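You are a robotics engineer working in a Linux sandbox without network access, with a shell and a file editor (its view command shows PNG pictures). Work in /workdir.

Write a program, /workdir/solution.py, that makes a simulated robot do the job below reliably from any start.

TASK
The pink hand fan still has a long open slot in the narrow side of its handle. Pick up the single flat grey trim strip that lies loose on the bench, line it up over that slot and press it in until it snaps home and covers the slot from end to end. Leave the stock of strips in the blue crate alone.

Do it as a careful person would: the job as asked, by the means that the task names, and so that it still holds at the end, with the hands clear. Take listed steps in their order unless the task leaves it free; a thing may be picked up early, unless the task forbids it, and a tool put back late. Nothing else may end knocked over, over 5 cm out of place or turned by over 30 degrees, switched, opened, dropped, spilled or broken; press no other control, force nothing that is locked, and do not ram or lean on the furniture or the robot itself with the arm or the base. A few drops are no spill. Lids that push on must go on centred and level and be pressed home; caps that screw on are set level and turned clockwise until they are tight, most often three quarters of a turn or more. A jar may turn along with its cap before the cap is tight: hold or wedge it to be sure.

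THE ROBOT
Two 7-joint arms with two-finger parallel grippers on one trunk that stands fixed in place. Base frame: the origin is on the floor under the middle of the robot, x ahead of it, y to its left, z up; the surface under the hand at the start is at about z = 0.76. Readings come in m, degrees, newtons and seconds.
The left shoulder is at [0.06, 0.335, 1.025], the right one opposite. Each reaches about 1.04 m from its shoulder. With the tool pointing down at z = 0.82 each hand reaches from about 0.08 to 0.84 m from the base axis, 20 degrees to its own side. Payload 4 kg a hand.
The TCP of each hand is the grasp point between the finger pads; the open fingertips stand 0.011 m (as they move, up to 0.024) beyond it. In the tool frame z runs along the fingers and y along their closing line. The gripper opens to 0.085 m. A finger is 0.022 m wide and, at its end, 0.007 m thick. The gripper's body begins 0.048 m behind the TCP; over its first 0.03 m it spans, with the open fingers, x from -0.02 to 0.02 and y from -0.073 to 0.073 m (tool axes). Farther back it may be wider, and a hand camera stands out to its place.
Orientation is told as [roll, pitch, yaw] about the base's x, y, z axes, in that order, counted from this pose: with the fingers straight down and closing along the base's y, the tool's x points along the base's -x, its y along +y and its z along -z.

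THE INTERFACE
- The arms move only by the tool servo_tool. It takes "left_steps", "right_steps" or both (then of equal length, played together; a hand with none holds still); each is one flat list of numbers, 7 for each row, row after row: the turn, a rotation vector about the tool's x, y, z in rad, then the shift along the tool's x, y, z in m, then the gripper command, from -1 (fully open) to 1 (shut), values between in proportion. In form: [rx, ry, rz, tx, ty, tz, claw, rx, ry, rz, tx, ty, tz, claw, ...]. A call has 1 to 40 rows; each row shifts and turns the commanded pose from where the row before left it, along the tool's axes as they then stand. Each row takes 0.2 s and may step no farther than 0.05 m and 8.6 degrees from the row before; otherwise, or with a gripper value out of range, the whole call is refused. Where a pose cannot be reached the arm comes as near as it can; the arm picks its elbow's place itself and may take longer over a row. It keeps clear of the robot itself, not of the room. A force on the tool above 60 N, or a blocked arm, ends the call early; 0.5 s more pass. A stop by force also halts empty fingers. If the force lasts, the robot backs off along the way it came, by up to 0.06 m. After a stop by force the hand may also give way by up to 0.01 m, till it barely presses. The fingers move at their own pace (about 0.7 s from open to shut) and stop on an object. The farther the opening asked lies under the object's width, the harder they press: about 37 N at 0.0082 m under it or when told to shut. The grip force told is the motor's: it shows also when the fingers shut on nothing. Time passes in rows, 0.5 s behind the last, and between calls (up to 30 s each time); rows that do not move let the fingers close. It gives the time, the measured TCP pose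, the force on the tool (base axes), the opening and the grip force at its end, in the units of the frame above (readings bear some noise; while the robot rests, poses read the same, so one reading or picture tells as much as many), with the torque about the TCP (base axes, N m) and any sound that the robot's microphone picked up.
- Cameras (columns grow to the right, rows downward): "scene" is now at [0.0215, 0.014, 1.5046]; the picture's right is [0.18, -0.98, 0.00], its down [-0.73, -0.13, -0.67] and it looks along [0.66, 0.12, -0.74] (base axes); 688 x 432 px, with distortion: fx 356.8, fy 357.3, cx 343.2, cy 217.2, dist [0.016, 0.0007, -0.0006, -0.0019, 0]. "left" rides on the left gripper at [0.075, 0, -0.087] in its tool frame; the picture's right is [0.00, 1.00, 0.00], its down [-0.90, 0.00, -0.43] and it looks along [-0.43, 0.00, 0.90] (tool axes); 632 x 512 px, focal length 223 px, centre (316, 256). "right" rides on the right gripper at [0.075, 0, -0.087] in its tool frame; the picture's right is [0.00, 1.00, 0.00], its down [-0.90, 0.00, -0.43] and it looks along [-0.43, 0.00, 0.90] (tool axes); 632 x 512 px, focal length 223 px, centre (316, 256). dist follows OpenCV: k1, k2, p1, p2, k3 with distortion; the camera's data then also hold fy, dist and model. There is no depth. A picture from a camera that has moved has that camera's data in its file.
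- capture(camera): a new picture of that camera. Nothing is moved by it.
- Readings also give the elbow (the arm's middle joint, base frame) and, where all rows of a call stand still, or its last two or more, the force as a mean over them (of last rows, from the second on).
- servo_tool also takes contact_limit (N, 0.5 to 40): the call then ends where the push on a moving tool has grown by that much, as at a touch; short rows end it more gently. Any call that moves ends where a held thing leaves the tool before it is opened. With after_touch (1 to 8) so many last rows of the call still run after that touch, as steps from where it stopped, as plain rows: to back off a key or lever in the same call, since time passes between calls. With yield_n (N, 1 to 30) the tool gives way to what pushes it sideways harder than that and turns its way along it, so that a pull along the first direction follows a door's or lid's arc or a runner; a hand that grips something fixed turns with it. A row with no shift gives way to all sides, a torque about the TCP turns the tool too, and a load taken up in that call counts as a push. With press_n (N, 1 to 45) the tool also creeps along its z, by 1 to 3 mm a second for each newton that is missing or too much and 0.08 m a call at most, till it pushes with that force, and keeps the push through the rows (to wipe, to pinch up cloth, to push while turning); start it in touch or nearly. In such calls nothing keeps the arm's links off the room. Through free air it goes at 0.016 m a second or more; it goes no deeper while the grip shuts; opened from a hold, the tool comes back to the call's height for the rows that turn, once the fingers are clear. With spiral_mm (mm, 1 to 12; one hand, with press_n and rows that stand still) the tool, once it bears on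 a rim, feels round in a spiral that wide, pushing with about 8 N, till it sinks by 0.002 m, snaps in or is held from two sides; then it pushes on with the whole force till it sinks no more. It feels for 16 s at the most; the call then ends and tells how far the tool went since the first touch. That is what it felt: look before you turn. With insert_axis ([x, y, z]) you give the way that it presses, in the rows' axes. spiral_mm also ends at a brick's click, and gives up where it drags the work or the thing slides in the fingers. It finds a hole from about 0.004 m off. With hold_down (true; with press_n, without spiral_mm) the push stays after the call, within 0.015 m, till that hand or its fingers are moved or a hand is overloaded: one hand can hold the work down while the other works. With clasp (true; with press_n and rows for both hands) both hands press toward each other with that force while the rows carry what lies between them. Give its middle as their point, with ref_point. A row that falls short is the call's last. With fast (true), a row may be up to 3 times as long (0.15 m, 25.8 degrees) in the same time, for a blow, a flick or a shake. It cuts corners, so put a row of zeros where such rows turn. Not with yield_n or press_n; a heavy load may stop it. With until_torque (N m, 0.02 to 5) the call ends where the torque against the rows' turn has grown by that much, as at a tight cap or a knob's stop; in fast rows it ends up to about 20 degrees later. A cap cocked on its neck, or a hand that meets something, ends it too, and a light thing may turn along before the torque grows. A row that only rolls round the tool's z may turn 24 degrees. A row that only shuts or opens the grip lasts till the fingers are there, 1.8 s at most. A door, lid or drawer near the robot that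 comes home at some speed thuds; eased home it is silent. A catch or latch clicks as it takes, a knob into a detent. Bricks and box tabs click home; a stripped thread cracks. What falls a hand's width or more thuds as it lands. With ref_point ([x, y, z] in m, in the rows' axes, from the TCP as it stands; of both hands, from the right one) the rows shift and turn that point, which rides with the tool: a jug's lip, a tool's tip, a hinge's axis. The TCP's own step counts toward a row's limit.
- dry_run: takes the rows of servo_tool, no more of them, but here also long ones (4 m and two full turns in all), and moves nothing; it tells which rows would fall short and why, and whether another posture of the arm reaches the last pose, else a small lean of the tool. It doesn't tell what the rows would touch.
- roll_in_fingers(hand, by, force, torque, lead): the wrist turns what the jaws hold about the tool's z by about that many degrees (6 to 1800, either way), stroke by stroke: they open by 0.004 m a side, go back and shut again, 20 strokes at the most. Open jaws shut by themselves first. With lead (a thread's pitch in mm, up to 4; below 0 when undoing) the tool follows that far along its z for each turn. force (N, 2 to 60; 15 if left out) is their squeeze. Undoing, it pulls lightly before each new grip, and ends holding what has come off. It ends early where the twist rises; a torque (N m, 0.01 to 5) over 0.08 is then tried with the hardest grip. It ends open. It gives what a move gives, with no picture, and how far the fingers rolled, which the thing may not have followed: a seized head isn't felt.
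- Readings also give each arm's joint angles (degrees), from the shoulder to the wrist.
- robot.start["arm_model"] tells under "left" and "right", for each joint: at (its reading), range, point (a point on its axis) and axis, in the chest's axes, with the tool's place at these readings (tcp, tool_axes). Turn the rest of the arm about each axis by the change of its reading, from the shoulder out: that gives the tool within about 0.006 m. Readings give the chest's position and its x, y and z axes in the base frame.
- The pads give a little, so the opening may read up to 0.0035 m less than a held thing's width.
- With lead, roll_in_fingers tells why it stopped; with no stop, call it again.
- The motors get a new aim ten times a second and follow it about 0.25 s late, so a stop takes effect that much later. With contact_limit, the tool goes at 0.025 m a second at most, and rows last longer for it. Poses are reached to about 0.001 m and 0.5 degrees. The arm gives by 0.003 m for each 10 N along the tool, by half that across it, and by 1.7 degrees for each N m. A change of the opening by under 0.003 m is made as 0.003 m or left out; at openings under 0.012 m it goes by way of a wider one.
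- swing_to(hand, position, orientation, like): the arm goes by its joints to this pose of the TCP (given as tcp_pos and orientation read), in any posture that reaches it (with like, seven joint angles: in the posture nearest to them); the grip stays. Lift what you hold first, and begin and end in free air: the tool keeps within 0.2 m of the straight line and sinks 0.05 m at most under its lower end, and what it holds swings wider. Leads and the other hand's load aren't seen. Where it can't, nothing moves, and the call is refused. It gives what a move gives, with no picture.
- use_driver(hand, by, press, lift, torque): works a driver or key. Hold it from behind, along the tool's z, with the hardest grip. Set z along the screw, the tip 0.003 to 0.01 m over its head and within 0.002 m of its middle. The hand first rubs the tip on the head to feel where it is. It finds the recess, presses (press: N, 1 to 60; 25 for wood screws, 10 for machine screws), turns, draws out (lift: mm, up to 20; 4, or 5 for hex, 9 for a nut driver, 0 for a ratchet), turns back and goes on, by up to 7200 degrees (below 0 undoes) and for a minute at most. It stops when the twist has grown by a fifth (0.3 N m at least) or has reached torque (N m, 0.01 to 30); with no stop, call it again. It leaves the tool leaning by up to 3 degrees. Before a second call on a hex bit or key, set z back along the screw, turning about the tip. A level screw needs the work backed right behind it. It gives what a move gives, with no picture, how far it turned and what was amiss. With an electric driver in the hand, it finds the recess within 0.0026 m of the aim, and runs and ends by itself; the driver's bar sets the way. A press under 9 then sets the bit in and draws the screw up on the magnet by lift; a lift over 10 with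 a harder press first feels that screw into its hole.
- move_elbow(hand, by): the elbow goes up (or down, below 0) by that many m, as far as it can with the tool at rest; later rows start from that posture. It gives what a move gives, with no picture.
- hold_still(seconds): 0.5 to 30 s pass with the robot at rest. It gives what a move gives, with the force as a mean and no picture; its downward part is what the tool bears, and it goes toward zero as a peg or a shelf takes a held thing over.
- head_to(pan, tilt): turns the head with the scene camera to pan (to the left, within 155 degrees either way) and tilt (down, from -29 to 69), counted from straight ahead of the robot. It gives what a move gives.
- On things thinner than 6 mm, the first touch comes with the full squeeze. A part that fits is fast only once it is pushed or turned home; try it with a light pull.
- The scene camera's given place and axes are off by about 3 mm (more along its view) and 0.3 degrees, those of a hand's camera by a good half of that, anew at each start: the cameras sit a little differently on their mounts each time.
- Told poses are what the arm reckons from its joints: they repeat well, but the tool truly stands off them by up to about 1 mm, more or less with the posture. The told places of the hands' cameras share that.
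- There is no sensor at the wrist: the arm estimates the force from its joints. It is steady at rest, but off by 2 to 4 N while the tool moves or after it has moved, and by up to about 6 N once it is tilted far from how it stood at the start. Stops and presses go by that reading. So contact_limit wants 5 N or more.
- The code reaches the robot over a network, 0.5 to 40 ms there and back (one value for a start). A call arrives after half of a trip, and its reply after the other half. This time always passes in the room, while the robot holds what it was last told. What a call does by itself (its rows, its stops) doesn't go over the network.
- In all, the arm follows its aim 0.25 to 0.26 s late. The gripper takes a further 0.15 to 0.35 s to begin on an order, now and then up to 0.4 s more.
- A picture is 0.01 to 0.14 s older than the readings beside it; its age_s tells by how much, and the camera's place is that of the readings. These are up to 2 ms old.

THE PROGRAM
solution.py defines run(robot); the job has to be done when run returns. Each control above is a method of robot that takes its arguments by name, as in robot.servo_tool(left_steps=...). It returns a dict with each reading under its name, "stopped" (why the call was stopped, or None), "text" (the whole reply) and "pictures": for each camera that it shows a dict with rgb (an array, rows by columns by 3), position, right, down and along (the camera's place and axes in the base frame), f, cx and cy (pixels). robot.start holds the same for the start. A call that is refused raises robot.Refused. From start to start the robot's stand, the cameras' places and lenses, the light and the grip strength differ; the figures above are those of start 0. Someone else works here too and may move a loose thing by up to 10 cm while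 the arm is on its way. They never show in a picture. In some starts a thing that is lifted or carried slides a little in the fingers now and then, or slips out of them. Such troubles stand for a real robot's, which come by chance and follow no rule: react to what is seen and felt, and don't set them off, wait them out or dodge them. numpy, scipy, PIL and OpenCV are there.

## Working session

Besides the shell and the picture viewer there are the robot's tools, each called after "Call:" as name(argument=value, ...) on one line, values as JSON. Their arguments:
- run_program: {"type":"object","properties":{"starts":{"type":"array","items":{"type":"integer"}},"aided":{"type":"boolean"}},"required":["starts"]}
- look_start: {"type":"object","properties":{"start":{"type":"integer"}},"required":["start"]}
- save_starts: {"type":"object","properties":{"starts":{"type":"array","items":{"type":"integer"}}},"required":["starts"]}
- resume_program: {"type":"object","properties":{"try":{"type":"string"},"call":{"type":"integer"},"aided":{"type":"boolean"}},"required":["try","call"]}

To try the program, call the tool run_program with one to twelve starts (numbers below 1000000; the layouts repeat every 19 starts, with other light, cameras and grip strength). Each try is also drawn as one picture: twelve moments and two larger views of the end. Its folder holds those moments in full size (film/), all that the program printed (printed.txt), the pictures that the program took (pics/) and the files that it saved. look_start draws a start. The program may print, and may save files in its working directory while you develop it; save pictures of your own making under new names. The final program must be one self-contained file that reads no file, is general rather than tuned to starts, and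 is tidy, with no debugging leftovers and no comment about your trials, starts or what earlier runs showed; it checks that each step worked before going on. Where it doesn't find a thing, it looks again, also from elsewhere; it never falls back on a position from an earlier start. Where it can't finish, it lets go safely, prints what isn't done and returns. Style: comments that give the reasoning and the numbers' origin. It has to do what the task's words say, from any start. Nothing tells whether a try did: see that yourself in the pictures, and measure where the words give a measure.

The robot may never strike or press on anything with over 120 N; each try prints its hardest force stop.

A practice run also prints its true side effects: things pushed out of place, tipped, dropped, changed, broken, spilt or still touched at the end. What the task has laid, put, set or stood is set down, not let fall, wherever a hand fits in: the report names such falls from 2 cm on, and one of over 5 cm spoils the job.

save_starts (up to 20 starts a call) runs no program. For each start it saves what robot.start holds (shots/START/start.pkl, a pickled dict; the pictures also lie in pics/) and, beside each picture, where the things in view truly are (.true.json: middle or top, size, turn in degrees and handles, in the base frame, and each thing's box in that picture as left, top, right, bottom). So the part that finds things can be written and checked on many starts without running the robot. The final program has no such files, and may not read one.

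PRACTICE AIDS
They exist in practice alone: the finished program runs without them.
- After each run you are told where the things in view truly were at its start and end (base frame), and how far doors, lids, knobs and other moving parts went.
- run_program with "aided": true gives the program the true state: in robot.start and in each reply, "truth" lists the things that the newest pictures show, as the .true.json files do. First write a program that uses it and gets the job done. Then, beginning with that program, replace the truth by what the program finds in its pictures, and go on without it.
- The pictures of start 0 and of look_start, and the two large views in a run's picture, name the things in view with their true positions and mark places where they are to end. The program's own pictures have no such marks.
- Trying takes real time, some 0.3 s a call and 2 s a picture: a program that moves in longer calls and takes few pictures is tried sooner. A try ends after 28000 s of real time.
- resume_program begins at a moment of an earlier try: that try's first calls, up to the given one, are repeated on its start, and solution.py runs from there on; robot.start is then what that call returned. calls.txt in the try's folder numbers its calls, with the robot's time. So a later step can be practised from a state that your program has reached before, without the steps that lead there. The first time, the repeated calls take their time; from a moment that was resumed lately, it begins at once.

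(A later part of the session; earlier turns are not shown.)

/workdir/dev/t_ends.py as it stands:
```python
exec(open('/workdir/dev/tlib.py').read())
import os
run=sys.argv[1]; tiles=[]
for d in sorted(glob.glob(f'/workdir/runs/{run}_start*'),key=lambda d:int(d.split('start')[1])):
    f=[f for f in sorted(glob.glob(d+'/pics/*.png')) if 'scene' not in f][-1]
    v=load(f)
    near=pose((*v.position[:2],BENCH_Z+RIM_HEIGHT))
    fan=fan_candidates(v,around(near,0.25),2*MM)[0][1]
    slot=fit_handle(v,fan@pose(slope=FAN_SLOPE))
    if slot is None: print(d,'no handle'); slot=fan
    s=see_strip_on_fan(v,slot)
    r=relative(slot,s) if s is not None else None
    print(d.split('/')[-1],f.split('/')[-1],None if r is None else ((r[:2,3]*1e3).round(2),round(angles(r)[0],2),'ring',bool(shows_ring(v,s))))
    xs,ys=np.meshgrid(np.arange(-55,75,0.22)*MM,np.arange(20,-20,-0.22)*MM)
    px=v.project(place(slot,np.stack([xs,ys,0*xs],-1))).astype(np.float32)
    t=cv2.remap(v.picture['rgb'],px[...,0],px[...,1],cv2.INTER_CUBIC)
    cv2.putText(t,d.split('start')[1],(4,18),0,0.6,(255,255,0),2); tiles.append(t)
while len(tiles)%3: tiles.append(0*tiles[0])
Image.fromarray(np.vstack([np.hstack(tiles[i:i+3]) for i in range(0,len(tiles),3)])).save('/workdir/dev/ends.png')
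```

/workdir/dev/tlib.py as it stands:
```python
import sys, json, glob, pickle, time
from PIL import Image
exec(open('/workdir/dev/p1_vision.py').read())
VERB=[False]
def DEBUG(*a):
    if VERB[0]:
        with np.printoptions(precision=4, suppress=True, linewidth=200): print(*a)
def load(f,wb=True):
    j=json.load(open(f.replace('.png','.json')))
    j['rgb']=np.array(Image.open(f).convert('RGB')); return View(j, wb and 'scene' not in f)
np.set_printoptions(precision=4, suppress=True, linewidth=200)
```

```bash
cd /workdir && sed -n 1,420p solution.py
```

```text
"""Snap the loose trim strip into the slot in the handle of the hand fan.

The head camera finds strip and fan roughly. The hand camera then measures both from straight
above, so that its mounting error is the same for both and cancels. The strip is pinched by its
long edges, lined up over the slot, let go just above it and pressed until the snap is heard.
Every round of the job begins with a fresh look at the strip, so a strip that was moved or has
slipped out of the fingers is taken up from wherever and however it lies.

Lengths are in metres and angles in degrees. A pose is a 4 x 4 matrix in the base frame.
"""
from contextlib import suppress

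import cv2
import numpy as np
from scipy.ndimage import gaussian_filter1d
from scipy.optimize import least_squares
from scipy.spatial.transform import Rotation

MM = 1e-3
BENCH_Z = 0.76                          # as stated; a fingertip measures it before it matters
BENCH_ZONE = (0.25, 1.10, -0.55, 0.55)  # x and y limits of the bench within the arms' reach

# Sizes of the two parts, measured in close pictures and by touch.
# Strip frame: the middle of its upper face, x toward the cut-out for the charging port.
STRIP_LENGTH, STRIP_WIDTH, STRIP_THICKNESS = 85 * MM, 14.3 * MM, 2 * MM
CUTOUT_X = 31.4 * MM
RING_X, RING_RADIUS = 22.4 * MM, 1.7 * MM  # a mark that only the outer face has
# Slot frame: the middle of the slot at the level of its rim, x toward the fan's head. The port
# lies at that end, so the strip is home where the two frames coincide.
SLOT_LENGTH, SLOT_WIDTH, SLOT_DEPTH = 71.2 * MM, 9.1 * MM, 2 * MM  # the dark opening in the recess
HANDLE_WIDTH, BUTT_X, BUTT_RADIUS = 23.9 * MM, -45.7 * MM, 10.5 * MM
NOSE_X, NOSE_RADIUS = 68.9 * MM, 10.7 * MM
HEAD_X, HEAD_WIDTH, HEAD_TOP = (71 * MM, 127 * MM), 58 * MM, 10 * MM
RIM_HEIGHT = 42.4 * MM  # of the slot's middle over the bench
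FAN_SLOPE = 3.2         # the fan rests on its butt and on its thicker head


# ---------------------------------------------------------------------------------------- poses

def pose(position=(0, 0, 0), heading=0.0, slope=0.0, roll=0.0):
    """A frame whose x axis points along heading and rises by slope."""
    matrix = np.eye(4)
    matrix[:3, :3] = Rotation.from_euler("ZYX", [heading, -slope, roll], degrees=True).as_matrix()
    matrix[:3, 3] = position
    return matrix


def angles(matrix):
    """Heading, slope and roll of a pose."""
    return Rotation.from_matrix(matrix[:3, :3]).as_euler("ZYX", degrees=True) * [1, -1, 1]


def place(matrix, points):
    return np.asarray(points) @ matrix[:3, :3].T + matrix[:3, 3]


def relative(frame, matrix):
    return np.linalg.inv(frame) @ matrix


def raised(matrix, by):
    return pose((0, 0, by)) @ matrix


def at_height(matrix, z):
    return raised(matrix, z - matrix[2, 3])


def wrap(angle):
    return (angle + 180) % 360 - 180


def agree(first, second, along, across, turn):
    """Whether two poses are the same seen from above, within these limits."""
    miss = relative(pose(first[:3, 3], angles(first)[0]), second)
    return abs(miss[0, 3]) < along and abs(miss[1, 3]) < across and abs(angles(miss)[0]) < turn


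# --------------------------------------------------------------------------------------- vision

class View:
    """A picture with its camera, split into the layers in which the parts stand out."""

    def __init__(self, picture, shows_gripper=False):
        self.picture = picture
        self.position = np.asarray(picture["position"], float)
        self.axes = np.array([picture[name] for name in ("right", "down", "along")], float)
        rgb, gain = picture["rgb"].astype(np.float32), np.ones(3, np.float32)
        if shows_gripper:
            # Its body, a slightly bluish black at the picture's foot, tells the colour cast.
            rows, columns = rgb.shape[:2]
            cast = rgb[-rows // 8:, columns * 4 // 9:columns * 5 // 9].mean((0, 1))
            gain = np.float32([0.98, 1, 1.03]) * cast[1] / cast
        red, green, blue = np.moveaxis(np.minimum(rgb * gain, 255), 2, 0)
        other = np.maximum(red, green)
        # Highlights are clipped and so have no cast; they keep their blue, or they'd turn yellow.
        kept_blue = np.maximum(blue, rgb[..., 2] * gain[2] ** (1 - (rgb[..., 2] / 255) ** 3))
        self.layers = {
            "grey": (red + green + blue) / 3,
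            "red": red,
            "blue": blue,
            "pale": np.minimum(red, blue),  # fan and strip, but not the red, green or blue things
            "bluish": kept_blue - other,    # the strip, but not the white, pink or green things
            # The same with the camera's gamma undone, so that an edge shows where it truly is.
            "tint": 255 * ((blue / 255) ** 2.2 - (other / 255) ** 2.2),
        }

    def project(self, points):
        x, y, z = np.moveaxis((points - self.position) @ self.axes.T, -1, 0)
        x, y = x / np.maximum(z, 0.01), y / np.maximum(z, 0.01)
        lens = self.picture
        if lens.get("dist") is not None:
            k1, k2, p1, p2, k3 = lens["dist"]
            r2 = x * x + y * y
            gain = 1 + r2 * (k1 + r2 * (k2 + r2 * k3))
            x, y = (x * gain + 2 * p1 * x * y + p2 * (r2 + 2 * x * x),
                    y * gain + 2 * p2 * x * y + p1 * (r2 + 2 * y * y))
        return np.stack([lens["cx"] + lens["f"] * x,
                         lens["cy"] + lens.get("fy", lens["f"]) * y], -1)

    def sample(self, layer, pixels):
        """The layer at a 2-D array of pixel positions; 0 outside the picture."""
        pixels = np.clip(pixels, -1e4, 1e4).astype(np.float32)
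        return cv2.remap(self.layers[layer], pixels[..., 0], pixels[..., 1], cv2.INTER_CUBIC)

    def at(self, layer, points):
        return self.sample(layer, self.project(points))


def around(matrix, reach):
    x, y = matrix[:2, 3]
    return x - reach, x + reach, y - reach, y + reach


def level_grid(zone, height, cell):
    xs, ys = np.arange(zone[0], zone[1], cell), np.arange(zone[2], zone[3], cell)
    return np.stack(np.broadcast_arrays(xs[None, :], ys[:, None], height), -1)


def stadium(x, y, length, width):
    """Distance outside a round-ended bar that lies along x."""
    return np.hypot(np.maximum(np.abs(x) - (length - width) / 2, 0), y) - width / 2


# A template gives a thing's brightness from above, and the area in which that is compared.

def strip_template(x, y):
    outside = stadium(x, y, STRIP_LENGTH, STRIP_WIDTH)
    return outside < 0, outside < 9 * MM


def upright_strip_template(x, y):
    """Compared well past its ends, so that the longer edges of other things score less."""
    outside = stadium(x, y, STRIP_LENGTH - STRIP_WIDTH / 2, 1.3 * STRIP_THICKNESS)
    return outside < 0, stadium(x, y, STRIP_LENGTH + 50 * MM, 20 * MM) < 0


def slot_template(x, y):
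    outside = stadium(x, y, SLOT_LENGTH, SLOT_WIDTH)
    return outside > 0, outside < 6 * MM


def fan_template(x, y):
    handle = stadium(x - (NOSE_X + BUTT_X) / 2, y, NOSE_X - BUTT_X, HANDLE_WIDTH)
    head = np.maximum(np.maximum(HEAD_X[0] - x, x - HEAD_X[1]), np.abs(y) - HEAD_WIDTH / 2)
    outside = np.minimum(handle, head)
    return (outside < 0) - 0.5 * (stadium(x, y, SLOT_LENGTH, SLOT_WIDTH) < 0), outside < 14 * MM


def match(view, layers, template, radius, grid, headings):
    """The best four (score, pose) of a template on a level grid, by normalised correlation.

    That score, at most 1, hardly depends on the light or a colour cast. layers gives each layer
    with the contrast under which it is taken for mere grain; radius bounds the template.
    """
    cell = grid[0, 1, 0] - grid[0, 0, 0]
    plans = [(view.at(layer, grid), grain) for layer, grain in layers.items()]
    size = 2 * int(radius / cell) + 1
    u, v = np.meshgrid(*2 * [(np.arange(3 * size) - (3 * size - 1) / 2) * cell / 3])
    best, best_heading = np.full(grid.shape[:2], -1.0, np.float32), np.zeros(grid.shape[:2])
    for heading in headings:
        c, s = np.cos(np.radians(heading)), np.sin(np.radians(heading))
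        shade, weight = (cv2.resize(np.float32(part), (size, size), interpolation=cv2.INTER_AREA)
                         for part in template(c * u + s * v, c * v - s * u))
        weight /= weight.sum()
        shade -= (weight * shade).sum()
        shade /= np.sqrt((weight * shade ** 2).sum())
        score = 0
        for plan, grain in plans:
            variance = cv2.filter2D(plan ** 2, -1, weight) - cv2.filter2D(plan, -1, weight) ** 2
            score += cv2.filter2D(plan, -1, weight * shade) / np.sqrt(np.abs(variance) + grain ** 2)
        best_heading[score > best] = heading
        best = np.maximum(best, score)
    peaks = np.argwhere(best == cv2.dilate(best, np.ones((int(0.05 / cell) | 1,) * 2)))
    peaks = sorted(map(tuple, peaks), key=lambda peak: -best[peak])[:4]
    return [(best[peak] / len(plans), pose(grid[peak], best_heading[peak])) for peak in peaks]


def strip_candidates(view, zone, cell):
    grid = level_grid(zone, BENCH_Z + STRIP_THICKNESS, cell)
    return match(view, {"pale": 12, "bluish": 5}, strip_template, 53 * MM, grid, range(0, 180, 4))


def fan_candidates(view, zone, cell):
    grid = level_grid(zone, BENCH_Z + RIM_HEIGHT, cell)
    return match(view, {"pale": 20}, fan_template, 145 * MM, grid, range(0, 360, 5))


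def outline(x0, x1, width, radius, z=0.0):
    """Rows of point and anticlockwise tangent round a rectangle with rounded corners."""
    rows = [(x, side * width / 2, z, -side, 0, 0)
            for x in np.arange(x0 + radius, x1 - radius, 1.5 * MM) for side in (1, -1)]
    for turn in np.radians(np.arange(5, 360, 10)):
        c, s = np.cos(turn), np.sin(turn)
        rows.append(((x1 - radius if c > 0 else x0 + radius) + radius * c,
                     np.sign(s) * (width / 2 - radius) + radius * s, z, -s, c, 0))
    return np.array(rows)


def handle_outline():
    body = outline(BUTT_X, 2 * NOSE_X, HANDLE_WIDTH, BUTT_RADIUS)
    nose = outline(0, NOSE_X, 2 * NOSE_RADIUS, NOSE_RADIUS)
    taper = NOSE_X - NOSE_RADIUS  # the handle narrows just before its nose; that part is left out
    return np.vstack([body[body[:, 0] < taper - 6 * MM], nose[nose[:, 0] > taper + MM]])


STRIP_EDGE = outline(-STRIP_LENGTH / 2, STRIP_LENGTH / 2, STRIP_WIDTH, STRIP_WIDTH / 2)
SLOT_EDGE = outline(-SLOT_LENGTH / 2, SLOT_LENGTH / 2, SLOT_WIDTH, SLOT_WIDTH / 2, -SLOT_DEPTH)
HANDLE_EDGE = handle_outline()
# What the fingers neither hide nor shade while they hold the strip's middle.
STRIP_ENDS = STRIP_EDGE[np.abs(STRIP_EDGE[:, 0]) > 20 * MM]
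HANDLE_ENDS = HANDLE_EDGE[(HANDLE_EDGE[:, 0] > 28 * MM) | (HANDLE_EDGE[:, 0] < -38 * MM)]
# Kinds of edge: a layer, and the least change in it per pixel, outward, that is more than grain.
ON_BENCH = ("grey", -6)  # strip and fan are brighter than the bench
DARK_HOLE = ("red", 6)   # the slot is darker than the pink handle
ON_FAN = ("bluish", -2)  # tells the strip from the shadow of the recess beside it
IN_HAND = ("tint", -2)   # stays true where the ground behind the strip is now bright, now dark


def find_edges(view, frame, edge, kind, search):
    """Across each outline point, the steepest edge of this kind within search pixels."""
    layer, step = kind
    pixels = view.project(place(frame, edge[:, :3]))
    tangent = view.project(place(frame, edge[:, :3] + 0.1 * MM * edge[:, 3:])) - pixels
    tangent /= np.linalg.norm(tangent, axis=1, keepdims=True)
    outward = tangent[:, ::-1] * [-1, 1]
    offsets = np.arange(-search - 2, search + 2.01, 0.25)  # 2 px spare each side for smoothing
    line = pixels[:, None] + outward[:, None] * offsets[:, None]
    profile = np.mean([view.sample(layer, line + k * tangent[:, None]) for k in (-0.7, 0, 0.7)], 0)
    rise = 4 * np.sign(step) * gaussian_filter1d(profile, 2.0, axis=1, order=1)
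    top = np.argmax(rise[:, 8:-8], 1) + 8
    before, peak, after = (rise[np.arange(len(top)), top + k] for k in (-1, 0, 1))
    vertex = np.clip((before - after) / np.minimum(before - 2 * peak + after, -1e-6), -2, 2) / 8
    return pixels + outward * (offsets[top] + vertex)[:, None], outward, peak > abs(step)


def fit(view, guess, edge, kind, doubt):
    """Move a pose till its outline lies on the picture's edges.

    doubt is how far the guess may be off in its x, y, z (mm), heading, slope and roll. Gives the
    pose and the share of the outline that has an edge within 0.6 px.
    """
    doubt = np.r_[doubt, 0.4]  # the seventh unknown: bright things bloom by some tenths of a pixel
    values = np.zeros(7)

    def frame(values):
        return guess @ pose(values[:3] * MM, *values[3:6])

    def misses(values):
        pixels = view.project(place(frame(values), edge[:, :3]))
        return ((pixels - found) * outward).sum(1) + values[6]

    def cost(values):
        # A Cauchy loss, so that edges of other things do not pull; it tightens with the search.
        soft = 0.2 * search
        miss = misses(values)[clear]
        miss = np.sign(miss) * np.sqrt(np.log1p((miss / soft) ** 2)) * soft
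        return np.r_[miss / 0.3, values / doubt]  # an edge is found to about 0.3 px

    for search in (9, 5, 3, 1.5) if doubt[:3].max() > 5 else (5, 3, 1.5):
        found, outward, clear = find_edges(view, frame(values), edge, kind, search)
        values = least_squares(cost, values, x_scale=np.minimum(doubt, 1), max_nfev=30).x
    share = np.mean(clear & (np.abs(misses(values)) < 0.6))
    return frame(values), share


def fit_handle(view, slot, edge=HANDLE_EDGE):
    """The slot's pose from the handle's outline, for when the strip hides the slot itself."""
    slot, share = fit(view, slot, edge, ON_BENCH, (6, 6, 0.7, 3, 0.1, 0.1))
    return slot if share > 0.65 else None  # a strip lying across it hides up to a quarter


def find_cutout(view, strip):
    """How clearly the cut-out shows at the strip's x end, and its x there.

    It is darker or less blue than the face 4 mm to either side. It is sought over 10 mm, since a
    strip that lies tilted is placed less well along its length.
    """
    grid = level_grid((CUTOUT_X - 9 * MM, CUTOUT_X + 9 * MM, -2.5 * MM, 2.6 * MM), 0, 0.25 * MM)
    dips = 0
    for layer in ("blue", "bluish"):
        profile = gaussian_filter1d(view.at(layer, place(strip, grid)).mean(0), 3)
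        dips += np.maximum(np.minimum(profile[:-32], profile[32:]) - profile[16:-16], 0)
    return dips.max(), grid[0, 16 + dips.argmax(), 0]


def turned_to_cutout(view, strip):
    """The strip's pose with x toward its cut-out; None if it has none, and so is no strip."""
    ways = strip, strip @ pose(heading=180)
    dips = [find_cutout(view, way)[0] for way in ways]
    if abs(dips[0] - dips[1]) < 30:  # the cut-out makes about 50 or more, other things under 20
        return None
    return ways[np.argmax(dips)]


def ring_evidence(view, strip):
    """Above 0 if the ring shows, and so the outer face is up. Needs a view from within 0.15 m."""
    turns = np.radians(np.arange(0, 360, 15))
    circle = np.stack([np.cos(turns), np.sin(turns), 0 * turns], -1)
    circles = (RING_RADIUS + np.array([-1.1, 0, 1.1]) * MM)[:, None, None] * circle
    expected = pose((find_cutout(view, strip)[1] - CUTOUT_X + RING_X, 0, 0))
    contrasts = []
    for centre in level_grid(around(expected, 0.9 * MM), 0, 0.3 * MM).reshape(-1, 3):
        inside, on, outside = view.at("grey", place(strip, centre + circles)).mean(1)
        contrasts.append(((inside + outside) / 2 - on) / max(on, 50))
    return max(contrasts) - 0.02  # even blurred, the ring is 3 % darker; grain makes about 1 %


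def see_flat_strip(view, near):
    """The strip lying flat on the bench within 0.2 m of a place, or None."""
    for score, guess in strip_candidates(view, around(near, 0.2), 1.5 * MM)[:3]:
        if score > 0.4:
            strip, share = fit(view, guess, STRIP_EDGE, ON_BENCH, (5, 5, 5, 4, 0.3, 0.3))
            strip = turned_to_cutout(view, strip)
            # A strip that leans on the fan or lies on it fits, too, but by about 0.8 at the best.
            if share > 0.83 and strip is not None and abs(strip[2, 3] - guess[2, 3]) < 12 * MM:
                return strip
    return None


def match_on_fan(view, slot, template, height, least_score):
    """The pose, at a height over the rim, of a strip whose middle is over the handle; or None."""
    grid = level_grid(around(slot, 0.1), slot[2, 3] + height, MM)
    headings = angles(slot)[0] + np.arange(-90, 90, 3)
    for score, guess in match(view, {"bluish": 5}, template, 68 * MM, grid, headings):
        x, y = relative(slot, guess)[:2, 3]
        if score > least_score and abs(x) < 50 * MM and abs(y) < HANDLE_WIDTH / 2:
            return slot @ pose((x, y, height), angles(relative(slot, guess))[0])
    return None


def see_strip_on_fan(view, slot):
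    """The strip lying on the handle or in its recess, or None."""
    # It scores 0.8 to 0.9; the face of an upright strip, seen aslant, scores up to 0.6.
    guess = match_on_fan(view, slot, strip_template, STRIP_THICKNESS, 0.68)
    if guess is None:
        # Glare washes its colour out; but then an open slot, at 150 levels or less, still shows.
        middle_line = place(slot, level_grid((-34 * MM, 27 * MM, 0, MM), 0, MM))
        if view.at("grey", middle_line).min() < 180:
            return None
        guess = raised(slot, STRIP_THICKNESS)
    strip, share = fit(view, guess, STRIP_EDGE, ON_FAN, (3, 3, 0.7, 3, 0.3, 0.3))
    return turned_to_cutout(view, strip) if share > 0.55 else None


def see_upright_on_fan(view, slot):
    """The strip standing on its edge across the slot, or None."""
    # It scores 0.5 to 0.6; the edges of a flat strip or of the handle stay under 0.4.
    return match_on_fan(view, slot, upright_strip_template, 9 * MM, 0.44)


def see_leaning_strip(view, near):
    """Place and direction of a strip that leans on something, or None.

    Its outline may then be anything, so it is known by its colour: in light or shade its blue
    exceeds its red and green by 15 % or more, that of the other pale things by 12 % at the most.
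    """
    grid = level_grid(around(near, 0.2), BENCH_Z + STRIP_WIDTH, MM)
    bluish, red = (cv2.GaussianBlur(view.at(layer, grid), (0, 0), 1) for layer in ("bluish", "red"))
    coloured = (bluish > 0.13 * np.maximum(red, 100)) & (red > 55)  # dark things are left out
    _, labels, stats, _ = cv2.connectedComponentsWithStats(np.uint8(coloured))
    bars = []
    for label in 1 + np.flatnonzero(stats[1:, cv2.CC_STAT_AREA] > 80):
        points = grid[labels == label]
        variances, axes = np.linalg.eigh(np.cov(points[:, :2].T))
        width, length = np.sqrt(12 * np.abs(variances))  # as for an evenly filled bar
        if 0.6 < length / STRIP_LENGTH < 1.25 and width < 1.4 * STRIP_WIDTH:
            bars.append(pose(points.mean(0), np.degrees(np.arctan2(axes[1, 1], axes[0, 1]))))
    return min(bars, key=lambda bar: np.linalg.norm((bar - near)[:2, 3]), default=None)


def see_upright_strip(view, near):
    """The same for a strip that stands on its edge, and so is too thin to show much colour."""
    grid = level_grid(around(near, 0.14), BENCH_Z + STRIP_WIDTH, MM)
    score, strip = match(view, {"blue": 12, "bluish": 3}, upright_strip_template, 68 * MM, grid,
                         range(0, 180, 2))[0]
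    return strip if score > 0.62 else None  # the bench's own edge scores up to 0.6


def see_slot(view, near, may_be_covered=False):
    """The slot's pose if the fan is within 0.25 m of a place, or None."""
    for score, fan in fan_candidates(view, around(near, 0.25), 2 * MM)[:2]:
        if score > 0.5:
            grid = level_grid(around(fan, 60 * MM), fan[2, 3] - SLOT_DEPTH, MM)
            headings = angles(fan)[0] + np.linspace(-5, 5, 9)
            guess = match(view, {"grey": 10}, slot_template, 43 * MM, grid, headings)[0][1]
            slot, share = fit(view, guess @ pose((0, 0, SLOT_DEPTH), slope=FAN_SLOPE),
                              SLOT_EDGE, DARK_HOLE, (5, 5, 5, 4, 0.2, 0.2))
            if share > 0.85 and abs(slot[2, 3] - fan[2, 3]) < 14 * MM:
                return slot
            if may_be_covered:
                return fit_handle(view, at_height(fan, near[2, 3]) @ pose(slope=FAN_SLOPE))
    return None


def bare_places(view, strip):
    """Points of the bench, each with its distance from the nearest edge or thing but the strip."""
    cell = 4 * MM
    grid = level_grid(BENCH_ZONE, BENCH_Z + STRIP_THICKNESS, cell)
    grey = view.at("grey", grid)
```

```bash
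cd /workdir && sed -i 's/bool(shows_ring(v,s))/round(float(ring_evidence(v,s)),3)/' dev/t_ends.py && python3 dev/t_ends.py 074
```

```text
074_start8099 055_left.png (array([-0.5,  0.5]), np.float64(-0.33), 'ring', 0.108)
074_start19100 055_left.png (array([-0.5 , -0.01]), np.float64(0.13), 'ring', 0.072)
074_start38109 055_left.png (array([-0.25, -0.07]), np.float64(-0.36), 'ring', 0.059)
074_start49110 063_left.png (array([-0.13, -0.11]), np.float64(0.01), 'ring', 0.054)
074_start130101 054_left.png (array([-0.33, -0.08]), np.float64(-0.38), 'ring', 0.065)
074_start241102 056_left.png (array([-0.42, -0.1 ]), np.float64(-0.41), 'ring', 0.021)
074_start352103 053_left.png (array([-0.42, -0.03]), np.float64(-0.14), 'ring', 0.097)
074_start463104 058_left.png (array([-0.23, -0.1 ]), np.float64(-0.21), 'ring', 0.05)
074_start574105 056_left.png (array([-0.52,  0.  ]), np.float64(0.1), 'ring', 0.059)
074_start685106 054_left.png (array([-0.55, -0.08]), np.float64(-0.1), 'ring', 0.065)
074_start796107 226_left.png (array([-0.36,  0.09]), np.float64(-0.28), 'ring', 0.067)
074_start907108 060_left.png (array([-0.16, -0.01]), np.float64(0.23), 'ring', 0.127)
```

```bash
cd /workdir && sed -n 420,800p solution.py
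```

```text
    grey = view.at("grey", grid)
    plain = (np.abs(grey - cv2.blur(grey, (9, 9))) < 18) & (grey > 0)  # the mats are mottled by 10
    plain |= np.linalg.norm(grid - strip[:3, 3], axis=-1) < 0.07
    room = cell * cv2.distanceTransform(np.pad(np.uint8(plain), 1), cv2.DIST_L2, 5)[1:-1, 1:-1]
    places = zip(grid[::5, ::5].reshape(-1, 3), room[::5, ::5].ravel())
    return [(point, free) for point, free in places if free > 0.11]  # strip and gripper need that


# ------------------------------------------------------------------------------------------ arm

# Hand frame: the back corner of the nearly shut fingertips, half a finger's width behind the TCP
# and 24 mm beyond it; z runs up the fingers and x toward the camera. With a slope the hand leans
# back. That corner is then its lowest part, fit to pinch a thin thing off the bench, and at a
# slope of 30 to 40 the camera stands straight over it.
HAND_IN_TOOL = pose((-11 * MM, 0, 24 * MM), roll=180)
TOOL_IN_HAND = np.linalg.inv(HAND_IN_TOOL)
FULL_OPENING = 85 * MM
CARRY_HEIGHT = 65 * MM  # over the bench; the fan's head is 52 mm high
ARRIVED = (6 * MM, 6 * MM, 6 * MM, 4)  # along, across, up, turned: far more than friction leaves
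# The gripper from its tips upward: z, its back and front x, and how far it stands out beside the
# opening. From the stated sizes, and from the hand camera's picture for the fingers' linkage.
GRIPPER_SHAPE = MM * np.array([(0, -2, 24, 7), (10, -2, 24, 12), (38, -2, 24, 13),
                               (42, -2, 24, 30), (60, -2, 24, 45), (72, -30, 52, 55),
                               (110, -30, 52, 62)])


class Setback(Exception):
    """A step did not work out; the job goes on with a fresh look."""


class Unfinished(Exception):
    """The job cannot be done."""


def clears_fan(slot, hand, opening):
    """Whether the gripper keeps clear of the fan, which stands on its side and may topple."""
    z, back, front, beside = np.linspace(GRIPPER_SHAPE[:-1], GRIPPER_SHAPE[1:], 6).reshape(-1, 4).T
    x = np.linspace(back, front, 7)[:, None]
    y = np.linspace(-1, 1, 13)[:, None] * (opening / 2 + beside)
    points = np.stack(np.broadcast_arrays(x, y, z), -1).reshape(-1, 3)
    x, y, z = place(relative(slot, hand), points).T
    margin = 6 * MM  # covers the errors of camera and arm, and the button on the handle's side
    return not any(((x > begin - margin) & (x < HEAD_X[1] + margin)
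                    & (np.abs(y) < width / 2 + margin) & (z < top + margin)).any()
                   for begin, width, top in ((BUTT_X, HANDLE_WIDTH, 0),
                                             (HEAD_X[0], HEAD_WIDTH, HEAD_TOP)))


class Arm:
    """One arm, moved by poses of its hand frame."""

    def __init__(self, job, side):
        self.job, self.side = job, side
        self.sign = 1 if side == "left" else -1
        self.opening = FULL_OPENING
        self.at_rest = None  # its readings when first parked
        self.unreached = []  # poses that it fell short of
        model = job.readings["arm_model"][side]
        shoulder, elbow, wrist = (np.array(model["point"][joint]) for joint in (1, 3, 5))
        self.shoulder = shoulder + job.readings["chest position"]
        self.span = np.linalg.norm(elbow - shoulder) + np.linalg.norm(wrist - elbow)
        self.hand_length = np.linalg.norm(np.array(model["tcp"]) - wrist)

    def reading(self, name):
        return np.array(self.job.readings[f"{self.side}_{name}"], float)

    def hand(self):
        roll, pitch, heading = self.reading("orientation")
        tool = pose(self.reading("tcp_pos"), heading, -pitch, roll) @ pose(slope=180)
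        return tool @ HAND_IN_TOOL

    def holds(self, width, give=2.5 * MM):
        return self.opening < width and -give < self.reading("grip_width") - width < 2.5 * MM

    def bearing(self, point):
        x, y = point[:2] - self.shoulder[:2]
        return np.degrees(np.arctan2(y, x))

    def wrist(self, hand):
        return place(hand @ TOOL_IN_HAND, (0, 0, -self.hand_length))

    def reaches(self, hand):
        """With the elbow bent by less than its 145, and the wrist (117 at most) not turned back."""
        wrist = self.wrist(hand)
        return (0.37 * self.span < np.linalg.norm(wrist - self.shoulder) < self.span - 0.02
                and abs(wrap(angles(hand)[0] - self.bearing(wrist))) < 125
                and sum(agree(missed, hand, 0.03, 0.03, 15) for missed in self.unreached) < 2)

    def is_at(self, target, along, across, up, turn):
        return (agree(target, self.hand(), along, across, turn)
                and abs(self.hand()[2, 3] - target[2, 3]) < up)

    def rows(self, waypoints, step):
        """Rows through the waypoints, none longer than step nor turning by over 8 degrees.

        The fingertips' height changes evenly, so they never dip. Seen from above it is the wrist
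        that goes straight, which keeps the whole way within reach if its ends are.
        """
        def coordinates(hand):
            # Headings are counted round the way to the bench's middle, so as never to turn back.
            heading, lean, roll = angles(hand)
            heading = wrap(heading + 25 * self.sign) - 25 * self.sign
            return np.r_[self.wrist(hand)[:2], hand[2, 3], heading, lean, roll]

        def hand_at(x, y, z, *attitude):
            offset = self.wrist(pose((0, 0, 0), *attitude))
            return pose((x - offset[0], y - offset[1], z), *attitude)

        def longest_step(path):
            tcps = [(hand @ TOOL_IN_HAND)[:3, 3] for hand in path]
            return np.linalg.norm(np.diff(tcps, axis=0), axis=1).max()

        rows, here = [], self.hand()
        for target in waypoints:
            ends = coordinates(here), coordinates(target)
            fine = [hand_at(*along) for along in np.linspace(*ends, 11)]
            turn = np.abs(ends[1] - ends[0])[3:].sum()
            count = int(max(10 * longest_step(fine) / step, turn / 8))
            for along in np.linspace(*ends, count + 2)[1:]:
                there = hand_at(*along)
                change = relative(here @ TOOL_IN_HAND, there @ TOOL_IN_HAND)
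                rows.append([*Rotation.from_matrix(change[:3, :3]).as_rotvec(), *change[:3, 3],
                             1 - 2 * self.opening / FULL_OPENING])
                here = there
        return rows

    def move(self, *waypoints, step=0.04, **limits):
        """Move the hand; gives the reason if it was stopped on the way."""
        rows = self.rows(waypoints, step)
        for first in range(0, len(rows), 40):
            steps = [float(value) for row in rows[first:first + 40] for value in row]
            reply = self.job.call("servo_tool", **{f"{self.side}_steps": steps}, **limits)
            if reply["stopped"]:
                return reply["stopped"]
        return None

    def go(self, *waypoints, step=0.04):
        """A move through free air, which has to arrive."""
        stopped = self.move(*waypoints, step=step)
        if stopped:
            raise Setback(stopped)
        if not self.is_at(waypoints[-1], *ARRIVED):
            self.unreached.append(waypoints[-1])
            raise Setback(f"the {self.side} arm fell short")

    def rise(self, z):
        if self.hand()[2, 3] < z - 3 * MM:
            self.go(at_height(self.hand(), z), step=0.02)

    def fingers(self, opening):
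        self.opening = opening
        self.move(self.hand())

    def park(self):
        """Beside the bench's middle, out of the other arm's way and the head camera's view."""
        self.move(at_height(self.hand(), max(self.hand()[2, 3], BENCH_Z + 0.14)),
                  pose((0.40, 0.42 * self.sign, 1.03), -100 * self.sign))
        if self.at_rest is None:
            self.at_rest = list(map(self.reading, ("tcp_pos", "orientation", "joint angles")))

    def unwind(self):
        """Park in the first posture: moves with a straight wrist wind the joints to their ends."""
        self.park()
        position, orientation, joints = self.at_rest
        if np.abs(self.reading("joint angles") - joints).max() > 30:
            with suppress(self.job.robot.Refused):  # then the posture as it is has to do
                self.job.call("swing_to", hand=self.side, position=position.tolist(),
                              orientation=orientation.tolist(), like=joints.tolist())

    def hover(self, target):
        """Bring the empty hand over a pose.

        A wrist that has flipped on the way would soon reach a joint's end, so then it comes anew.
        """
        self.rise(self.job.bench + CARRY_HEIGHT)
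        self.opening = FULL_OPENING
        self.move(raised(target, CARRY_HEIGHT))
        if self.reading("joint angles")[5] < 0:
            self.unwind()
        if not self.is_at(raised(target, CARRY_HEIGHT), *ARRIVED):
            self.go(raised(target, CARRY_HEIGHT))

    def look(self):
        reply = self.job.call("capture", camera=self.side)
        return View(reply["pictures"][self.side], shows_gripper=True)

    def touch_down(self, depth):
        """Lower the hand till it bears on something; gives its height there.

        The force estimate is noisy enough to stop a free move, so a touch counts only once a
        further try gets no deeper.
        """
        floor = self.hand()[2, 3] - depth
        for _ in range(5):
            before = self.hand()[2, 3]
            stopped = self.move(at_height(self.hand(), floor), step=MM, contact_limit=5)
            if before - self.hand()[2, 3] < 0.6 * MM:
                return self.hand()[2, 3]
            if not stopped:
                break
        raise Setback("the fingers felt nothing where they should have touched")

    def land(self, target, *limits):
        """Come down on a pose within the limits of is_at, more exactly than one move does.

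        Friction leaves the hand up to 1 mm short, and small corrections do not move it at all.
        But the shortfall repeats, so the hand comes in again the same way with a better aim.
        """
        for gain in (1, 0.7, 0.5, 0.5, 0.5, 0.5):
            miss = relative(self.hand(), target)
            aim = self.hand() @ pose(gain * miss[:3, 3], *(gain * angles(miss)))
            run_up = place(pose(heading=angles(aim)[0]), (-2 * MM, 2.5 * MM, 4 * MM))
            self.go(pose(run_up) @ aim, aim)
            if self.is_at(target, *limits):
                return


# ------------------------------------------------------------------------------------------ job

ROUNDS = 40                           # a strip that has slipped out may take three to get back
LEANS = (32, 38, 26, 44, 20, 50, 14)  # best first: camera over the strip; more lean, more reach
PEER_HEIGHT = 100 * MM                # the camera then takes in 0.3 m to each side
STRADDLE_OPENING = 23 * MM            # 4 mm spare on each side of the strip
TIP_CLEARANCE = 0.5 * MM              # the fingertips close this far over what the strip lies on
RELEASE_GAP = 2.5 * MM                # any nearer, a strip that tilts in the grip drags the fan
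FAN_SWING = 21                        # shifts the handle's middle by 4 cm: both within the limits
FAN_PIVOT = 120 * MM                  # turned about here, the head's drag does not work its hinge
MOST_PUSH = 35                        # newtons; push fits need 30 at the most

# Limits on a pose: along, across, (up,) turned.
UNMOVED = (10 * MM, 10 * MM, 6)               # twice what two views differ by
COVERING = (2.5 * MM, 2 * MM, 2)              # the strip still hides the opening
IN_LINE = (45 * MM, 2 * MM, 2)                # the same but for a shift along the slot
ROUGHLY_IN_LINE = (45 * MM, 6 * MM, 6)        # that with the error of a slanted view added
LANDED = (0.6 * MM, 0.4 * MM, 0.6 * MM, 0.3)  # about the best that the arm can do

# A hold is the hand's pose in the strip's frame. For seating, the strip is pinched at its middle.
# To be moved or turned over it is pinched near an end, with the hand leaning far back from it.
MIDDLE_HOLDS = [pose((0, 0, -STRIP_THICKNESS), turn, lean) for lean in LEANS for turn in (0, 180)]
END_HOLDS = [pose(heading=turn) @ pose((-34 * MM, 0, -STRIP_THICKNESS), slope=50)
             for turn in (0, 180)]


def centred(hold):
    return pose((-hold[0, 3], 0, 0)) @ hold


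class Job:
    def __init__(self, robot):
        self.robot, self.readings = robot, dict(robot.start)
        self.arm, self.idle_arm = Arm(self, "left"), Arm(self, "right")
        self.bench = BENCH_Z           # as the fingertips last felt it
        self.bare = []                 # where the strip could be laid down
        self.slot = self.strip = None  # their poses as last seen
        self.lie = None                # how the strip lay then
        self.grip = None               # the strip's pose in the hand frame while it is held
        self.missed = []               # hand poses at which a pinch has failed
        self.swung = 0                 # how far the fan has been turned aside
        self.misplaced = False         # seen askew from close by, or pressed in vain, as it lies
        self.snapped = False

    def call(self, control, **arguments):
        reply = getattr(self.robot, control)(**arguments)
        self.readings.update(reply)
        self.snapped |= "snap" in str(reply.get("heard"))
        return reply

    def choose(self, ways):
        """The first way, a list of hand poses, that an arm reaches; that arm takes over."""
        for arm in (self.arm, self.idle_arm):
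            for way in ways:
                if all(arm.reaches(hand) for hand in way):
                    if arm is not self.arm:
                        self.arm.park()
                        self.arm, self.idle_arm = arm, self.arm
                    return way
        return None

    # Finding things

    def survey(self, pan):
        """A picture of the whole bench from the head, with the arms out of the way."""
        self.arm.park()
        self.idle_arm.park()
        self.call("head_to", pan=pan, tilt=45)
        return View(self.call("capture", camera="scene")["pictures"]["scene"])

    def places_to_look(self, likely, candidates):
        """The likely places; then wherever the head, turned anew, sees something like the thing."""
        yield from likely
        for pan in (0, 20, -20):
            for score, guess in candidates(self.survey(pan), BENCH_ZONE, 3 * MM)[:3]:
                if score > 0.55:
                    yield guess

    def peer_at(self, near):
        """Views of a place from above and from both sides, as the fingers hide some of each."""
        for sideways in (0, 0.07, -0.07):
            self.arm.rise(self.bench + PEER_HEIGHT)
            way = self.choose([
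                [pose((*near[:2, 3], self.bench + PEER_HEIGHT), arm.bearing(near[:3, 3]))
                 @ pose((-0.06, sideways, 0), slope=lean)]
                for arm in (self.arm, self.idle_arm) for lean in (32, 44, 56, 12)])
            if way:
                self.arm.opening = FULL_OPENING
                self.arm.move(*way)  # a view from short of the pose serves as well
                yield self.arm.look()

    def find_fan(self):
        for near in self.places_to_look([self.slot], fan_candidates):
            for view in self.peer_at(near):
                slot = see_slot(view, near, may_be_covered=True)
                if slot is not None:
                    return slot
        raise Unfinished("the fan is nowhere to be seen")

    def see_strip(self, view, near, lie):
        if lie == "flat":
            return see_flat_strip(view, near)
        return (see_strip_on_fan if lie == "on the fan" else see_upright_on_fan)(view, self.slot)

    def find_strip(self):
        for near in self.places_to_look([self.strip, self.slot], strip_candidates):
            views = []
            for view in self.peer_at(near):
                views.append(view)
                for lie in ("flat", "on the fan", "upright on the fan"):
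                    strip = self.see_strip(view, near, lie)
                    if strip is not None:
                        return lie, strip
            for see in (see_leaning_strip, see_upright_strip):
                for view in views:
                    strip = see(view, near)
                    if strip is not None:
                        return "unsettled", strip
        raise Unfinished("the strip is nowhere to be seen")

    # Picking up and laying down

    def misses(self, hand):
        return sum(agree(missed, hand, 10 * MM, 10 * MM, 10) for missed in self.missed)

    def choose_hold(self, holds, goals=()):
        """The first hold that can be taken where the strip lies and brought to the goal frames."""
        way = self.choose([
            [raised(frame @ hold, lift)
             for frame in (self.strip, *goals) for lift in (0, CARRY_HEIGHT)]
            for hold in holds
            if self.misses(self.strip @ hold) < 3
            and (self.lie != "flat" or clears_fan(self.slot, self.strip @ hold, STRADDLE_OPENING))])
        return None if way is None else relative(self.strip, way[0])

    def check_strip(self, hold):
        view = self.arm.look()
        strip = self.see_strip(view, self.strip, self.lie)
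        if strip is None or not agree(self.strip, strip, *UNMOVED):
            self.missed.append(self.strip @ hold)  # it may be this view that is at fault
            raise Setback("the strip is no longer where it lay")
        self.strip = strip
        return view

    def approach(self, hold):
        """Bring the fingers just over the strip; gives whether its outer face is up.

        The camera checks on the way, as someone may have moved strip or fan in the meantime.
        """
        over = hold if self.lie == "flat" else centred(hold)  # where the gripper hides neither end
        self.arm.hover(self.strip @ over)
        slot = see_slot(self.check_strip(hold), self.slot)
        if slot is not None and not agree(self.slot, slot, *UNMOVED):
            raise Setback("the fan has been moved")
        self.arm.fingers(STRADDLE_OPENING)  # first, since open fingers might brush the fan
        # Face down in the recess, a strip shows the fingers only its bevel and cannot be got out.
        # So views are added, each with other grain, till there is no doubt about the ring.
        evidence = 0
        for shift in (0, 2, -2, 4, -4):
            self.arm.go(raised(self.strip @ pose((shift * MM, 0, 0)) @ over, 14 * MM), step=0.02)
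            evidence += ring_evidence(self.check_strip(hold), self.strip)
            if abs(evidence) > 0.015:  # three times the scatter of a grainy camera
                break
        return evidence > 0
```

```bash
cd /workdir && sed -n 800,1140p solution.py
```

```text
        return evidence > 0

    def over_rim(self, hand, gap):
        """A hand pose found by sight, set so high that a strip in it is gap above the rim.

        The height comes from the touch on the bench, since the camera's is off by millimetres.
        """
        rim = at_height(self.slot, self.bench + RIM_HEIGHT)
        return rim @ at_height(relative(self.slot, hand), gap + TIP_CLEARANCE)

    def pinch(self, hold):
        arm, bench, hand = self.arm, self.bench, self.strip @ hold
        if self.lie == "on the fan":
            # Feeling for the rim would roll the handle by its round shoulders, and fingers that
            # close too low drag the fan. So they begin high and go lower after each miss.
            gap = (0.6 - 0.3 * self.misses(hand)) * MM
            arm.land(self.over_rim(hand, gap), 1.5 * MM, MM, 0.25 * MM, 1)
        else:
            arm.go(raised(hand, 12 * MM))
            bench = arm.touch_down(25 * MM)
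            arm.go(raised(arm.hand(), TIP_CLEARANCE))
        self.misplaced = False
        arm.fingers(9 * MM)  # too wide to catch hold of a cable, or of the strip turned on edge
        # Caught only by its bevel, as may happen on the fan, it reads narrow and would spring out.
        if not arm.holds(STRIP_WIDTH, 0.5 * MM if self.lie == "on the fan" else 2.5 * MM):
            self.missed.append(hand)
            arm.fingers(STRADDLE_OPENING)
            raise Setback("the fingers missed the strip")
        self.bench, self.grip = bench, np.linalg.inv(hold)
        arm.fingers(0)
        arm.go(raised(arm.hand(), 10 * MM), step=4 * MM)

    def lay_down(self, turn_over=False):
        """Lay the held strip on a bare place, crosswise, where it can be taken from either end.

        To turn it over, the hand tilts it up on its far end and past the vertical.
        """
        arm, hold = self.arm, np.linalg.inv(self.grip)
        from_far_end = pose((-STRIP_LENGTH / 2 - abs(hold[0, 3]), 0, -STRIP_THICKNESS),
                            slope=angles(hold)[1])
        # Room counts for more than nearness: a strip that springs out of the grip can fly 0.12 m.
        here = arm.hand()[:3, 3]
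        for point, _ in sorted(self.bare, key=lambda spot: (np.linalg.norm(spot[0] - here)
                                                            - 3 * min(spot[1], 0.15))):
            foot = pose((*point[:2], self.bench + 10 * MM), arm.bearing(point) - 90 * arm.sign)
            way = [foot @ pose(slope=-tilt) @ from_far_end
                   for tilt in (np.linspace(0, 105, 15) if turn_over else [0])]
            either_end = [raised(foot @ other, CARRY_HEIGHT) for other in MIDDLE_HOLDS[:2]]
            if (np.linalg.norm((foot - self.slot)[:2, 3]) > 0.2 and point[1] * arm.sign > 0.08
                    and all(arm.reaches(hand) for hand in way + either_end)):
                break
        else:
            raise Unfinished("there is no room to lay the strip down")
        arm.rise(self.bench + CARRY_HEIGHT)
        arm.go(at_height(way[0], self.bench + CARRY_HEIGHT), *way, step=0.02)
        if turn_over:
            arm.go(raised(arm.hand(), -7 * MM))
        else:
            arm.touch_down(20 * MM)
        arm.fingers(40 * MM)
        self.strip, self.grip = foot, None

    def let_go(self):
        """Empty the hand, wherever a step has left off."""
        if self.grip is not None:
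            self.strip = self.arm.hand() @ self.grip  # if it has slipped, it lies near here
            if self.arm.opening == 0:
                self.arm.fingers(0)  # emptied fingers take a moment to shut
                if self.arm.reading("grip_width") > STRIP_THICKNESS / 2:
                    try:
                        self.lay_down()
                    except Setback:
                        self.arm.unwind()
                        raise
            self.grip = None

    # Freeing a strip that cannot be pinched as it lies

    def lift_off(self, hold):
        """Take a strip that stands on the fan by its faces, and put it on the bench."""
        self.arm.go(self.over_rim(self.strip @ hold, 2 * MM), step=5 * MM)
        self.arm.fingers(0)
        self.grip = np.linalg.inv(hold)
        self.lay_down()

    def choose_stroke(self):
        """A sweep across the strip, away from the fan's middle if there is room to begin there."""
        strip = pose((*self.strip[:2, 3], self.bench), angles(self.strip)[0])
        middle = self.slot @ pose(((BUTT_X + HEAD_X[1]) / 2, 0, 0))
        toward_fan = np.sign(relative(strip, middle)[1, 3])
        strokes = [[strip @ pose((along * MM, side * across * MM, 0), turn, lean)
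                    for across in (22, 0, -22)]
                   for side in (toward_fan, -toward_fan) for along in (0, -30, 30)
                   for lean in LEANS for turn in (0, 180)]
        return self.choose([stroke for stroke in strokes
                            if all(clears_fan(self.slot, hand, 0) for hand in stroke)])

    def rake(self, stroke):
        """Sweep the shut fingertips over the bench: that lays the strip flat and shifts it."""
        arm = self.arm
        arm.hover(stroke[0])
        arm.fingers(0)
        arm.go(raised(stroke[0], 20 * MM), step=0.02)
        height = arm.touch_down(30 * MM) + TIP_CLEARANCE
        arm.move(at_height(arm.hand(), height), at_height(stroke[-1], height), step=5 * MM,
                 contact_limit=8)

    def swing_fan_aside(self):
        """Take the fan by its butt and swing the handle away from the strip, about the head."""
        turn = FAN_SWING * np.sign(relative(self.slot, self.strip)[1, 3])
        # The fingers stay higher than a strip on its edge, and well behind the fan's button.
        level = pose((*self.slot[:2, 3], self.bench + 20 * MM), angles(self.slot)[0])
        way = self.choose([[level @ pose((FAN_PIVOT, 0, 0), part)
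                            @ pose((-28 * MM - FAN_PIVOT, 0, 0), slope=lean)
                            for part in np.linspace(0, turn, 5)] for lean in LEANS])
        if way is None or abs(self.swung + turn) > FAN_SWING:
            raise Unfinished("no hand can get at the strip without upsetting the fan")
        arm = self.arm
        arm.hover(way[0])
        arm.fingers(HANDLE_WIDTH + 18 * MM)
        if arm.move(way[0], step=5 * MM, contact_limit=8):
            raise Setback("the fingers met something above the fan's butt")
        arm.fingers(HANDLE_WIDTH - 4 * MM)
        if arm.holds(HANDLE_WIDTH):
            arm.move(*way, step=5 * MM)
            self.swung += turn
        arm.fingers(HANDLE_WIDTH + 18 * MM)

    # Seating

    def measure_grip(self, view, kind, doubt):
        """Where the strip sits in the fingers; it may have slid there since the last look."""
        strip, share = fit(view, self.arm.hand() @ self.grip, STRIP_ENDS, kind, doubt)
        if share < 0.5 or not self.arm.holds(STRIP_WIDTH):
            raise Setback("the strip does not sit right in the fingers")
        self.grip = relative(self.arm.hand(), strip)

    def check_face(self):
        """Make sure that a strip that lay tilted has not rolled over in the squeeze."""
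        view = self.arm.look()
        strip, _ = fit(view, self.arm.hand() @ self.grip, STRIP_EDGE, IN_HAND,
                       (3, 2, 0.5, 3, 0.1, 0.1))
        if ring_evidence(view, strip) < 0:
            raise Setback("the held strip does not show its outer face")

    def seat(self):
        """Line the held strip up over the slot and let it drop in."""
        arm = self.arm

        def lined_up():
            return self.slot @ np.linalg.inv(self.grip)

        # A halt behind the fan, where the strip shows against the bench and the slot is in view.
        behind = pose(place(pose(heading=angles(self.slot)[0]), (-0.11, 0, 0)))
        arm.rise(self.bench + CARRY_HEIGHT)
        arm.go(behind @ at_height(lined_up(), self.bench + CARRY_HEIGHT), step=0.02)
        view = arm.look()
        self.measure_grip(view, ON_BENCH, (8, 3, 3, 1, 1.5, 0.2))
        slot = see_slot(view, self.slot, may_be_covered=True)
        if slot is None or not agree(self.slot, slot, *UNMOVED):
            raise Setback("the fan is no longer where it lay")

        hover = self.over_rim(lined_up(), 8 * MM)
        arm.go(behind @ hover, hover, step=0.02)
        for _ in range(10):
            view = arm.look()
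            slot = fit_handle(view, self.slot, HANDLE_ENDS)
            if slot is None:
                raise Setback("the fan is not under the strip")
            self.slot = slot
            self.measure_grip(view, IN_HAND, (6, 2, 0.5, 1, 0.1, 0.1))
            target = self.over_rim(lined_up(), RELEASE_GAP)
            # Half of what the bevel of the recess still guides in.
            if arm.is_at(target, 0.9 * MM, 0.7 * MM, MM, 0.5):
                break
            arm.land(target, *LANDED)
        else:
            raise Setback("the strip could not be lined up")
        self.release()

    def shift_home(self, hold):
        """Carry a strip that was in line with the slot the rest of the way along it."""
        self.arm.land(self.over_rim(self.slot @ hold, RELEASE_GAP), *LANDED)
        self.release()
        self.arm.go(self.over_rim(self.slot @ centred(hold), 14 * MM))

    def release(self):
        self.arm.fingers(20 * MM)
        self.strip, self.grip = self.slot, None
        self.arm.go(raised(self.arm.hand(), 12 * MM), step=4 * MM)

    def look_at_slot(self):
        """Measure handle and strip from just above; gives the view, or None if one is unclear."""
        self.arm.fingers(60 * MM)
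        view = self.arm.look()
        slot = fit_handle(view, self.slot)
        strip = None if slot is None else see_strip_on_fan(view, slot)
        if strip is None:
            return None
        self.slot, self.strip = slot, strip
        return view

    def covers_slot(self):
        return agree(self.slot, self.strip, *COVERING)

    def lies_ready(self):
        """Whether a strip found on the fan only needs pressing; if so, the hand ends over it.

        That is judged from straight above: seen aslant, the handle's flank shifts its outline.
        """
        if not agree(self.slot, self.strip, *ROUGHLY_IN_LINE):
            return False
        way = self.choose([[raised(self.slot @ hold, lift) for lift in (0, CARRY_HEIGHT)]
                           for hold in MIDDLE_HOLDS])
        if way is None:
            return False
        hold = relative(self.slot, way[0])
        self.arm.hover(way[0])
        self.arm.go(self.over_rim(way[0], 14 * MM), step=0.02)
        view = self.look_at_slot()
        if view is None or self.misplaced or not self.covers_slot():
            return False
        self.arm.go(self.over_rim(self.slot @ hold, 14 * MM))
        return ring_evidence(view, self.strip) > 0

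    def press(self):
        """Push on the strip's middle with shut fingertips, ever harder, till it snaps."""
        arm = self.arm
        if self.look_at_slot() is None:
            raise Setback("the strip is not made out on the slot")
        if not self.covers_slot():
            self.misplaced = True
            raise Setback("the strip lies askew on the slot")
        arm.fingers(0)
        unloaded = arm.reading("wrist_force")
        arm.touch_down(20 * MM)
        pushed = np.zeros(3)
        for _ in range(14):
            force = arm.reading("wrist_force") - unloaded
            if self.snapped or force[2] > MOST_PUSH:
                break
            # The arm gives, so 4 mm add about 4 N. It gives aslant, too; yielding to the sideways
            # force keeps that from tipping the fan.
            shift = np.r_[0.2 * force[:2], -4] * MM
            pushed += shift
            if arm.move(pose(shift) @ arm.hand(), step=MM):
                break
        relaxed = pose(-pushed) @ arm.hand()
        arm.move(relaxed, raised(relaxed, 15 * MM), step=4 * MM)
        if not self.snapped:
            self.misplaced = True
            raise Setback("the strip did not snap in")

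    # The whole

    def advance(self):
        """One round: see how things lie, and take the strip as far as it will go from there."""
        self.slot = self.find_fan()
        self.lie, self.strip = self.find_strip()
        if self.lie == "on the fan" and self.lies_ready():
            self.press()
            return
        if self.lie == "upright on the fan":
            hold = self.choose_hold(MIDDLE_HOLDS)
            if hold is not None:
                self.approach(hold)
                self.lift_off(hold)
                return
        elif self.lie != "unsettled":
            # A strip in line with the slot has sunk in at one end, and only the other stands proud.
            covering = self.covers_slot()
            half_sunk = agree(self.slot, self.strip, *IN_LINE) and not covering
            along = 31 * MM * np.sign(relative(self.slot, self.strip)[0, 3]) if half_sunk else 0
            holds = [pose((along, 0, 0)) @ hold for hold in MIDDLE_HOLDS]
            hold = self.choose_hold(holds, goals=[self.slot])
            if hold is not None and self.approach(hold):
                if self.misplaced or not covering:
                    self.pinch(hold)
                    if self.lie == "on the fan":
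                        self.check_face()
                    if half_sunk:
                        self.shift_home(hold)
                    else:
                        self.seat()
                self.press()
                return
            hold = self.choose_hold(END_HOLDS)
            if hold is not None:
                face_up = self.approach(hold)
                self.pinch(hold)
                self.lay_down(turn_over=not face_up)
                return
        if "on the fan" in self.lie:
            raise Unfinished("no hand gets hold of the strip, which lies loose on the fan")
        stroke = self.choose_stroke()
        if stroke is None:
            self.swing_fan_aside()
        else:
            self.rake(stroke)

    def work(self):
        view = self.survey(pan=0)
        self.slot = fan_candidates(view, BENCH_ZONE, 3 * MM)[0][1]
        self.strip = strip_candidates(view, BENCH_ZONE, 3 * MM)[0][1]
        self.bare = bare_places(view, self.strip)
        for done in range(ROUNDS):
            try:
                if done:
                    self.let_go()
                    self.arm.unwind()
                self.advance()
            except Setback as setback:
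                print("Looking again:", setback)
            if self.snapped:
                return
        raise Unfinished(f"it did not snap in within {ROUNDS} rounds")


def run(robot):
    job = Job(robot)
    try:
        job.work()
        if job.look_at_slot() is not None and job.covers_slot():
            print("Done: the strip has snapped home and covers the slot.")
        else:
            print("The strip has snapped in, but it is not seen to cover the slot.")
    except (Unfinished, Setback, robot.Refused) as reason:
        print("Not done: the strip is not pressed into the slot, because", reason)
    try:
        job.let_go()
    except (Unfinished, Setback, robot.Refused):
        job.arm.move(at_height(job.arm.hand(), job.bench), step=5 * MM, contact_limit=5)
        job.arm.opening = STRADDLE_OPENING
        job.arm.move(job.arm.hand())
    job.arm.park()
```

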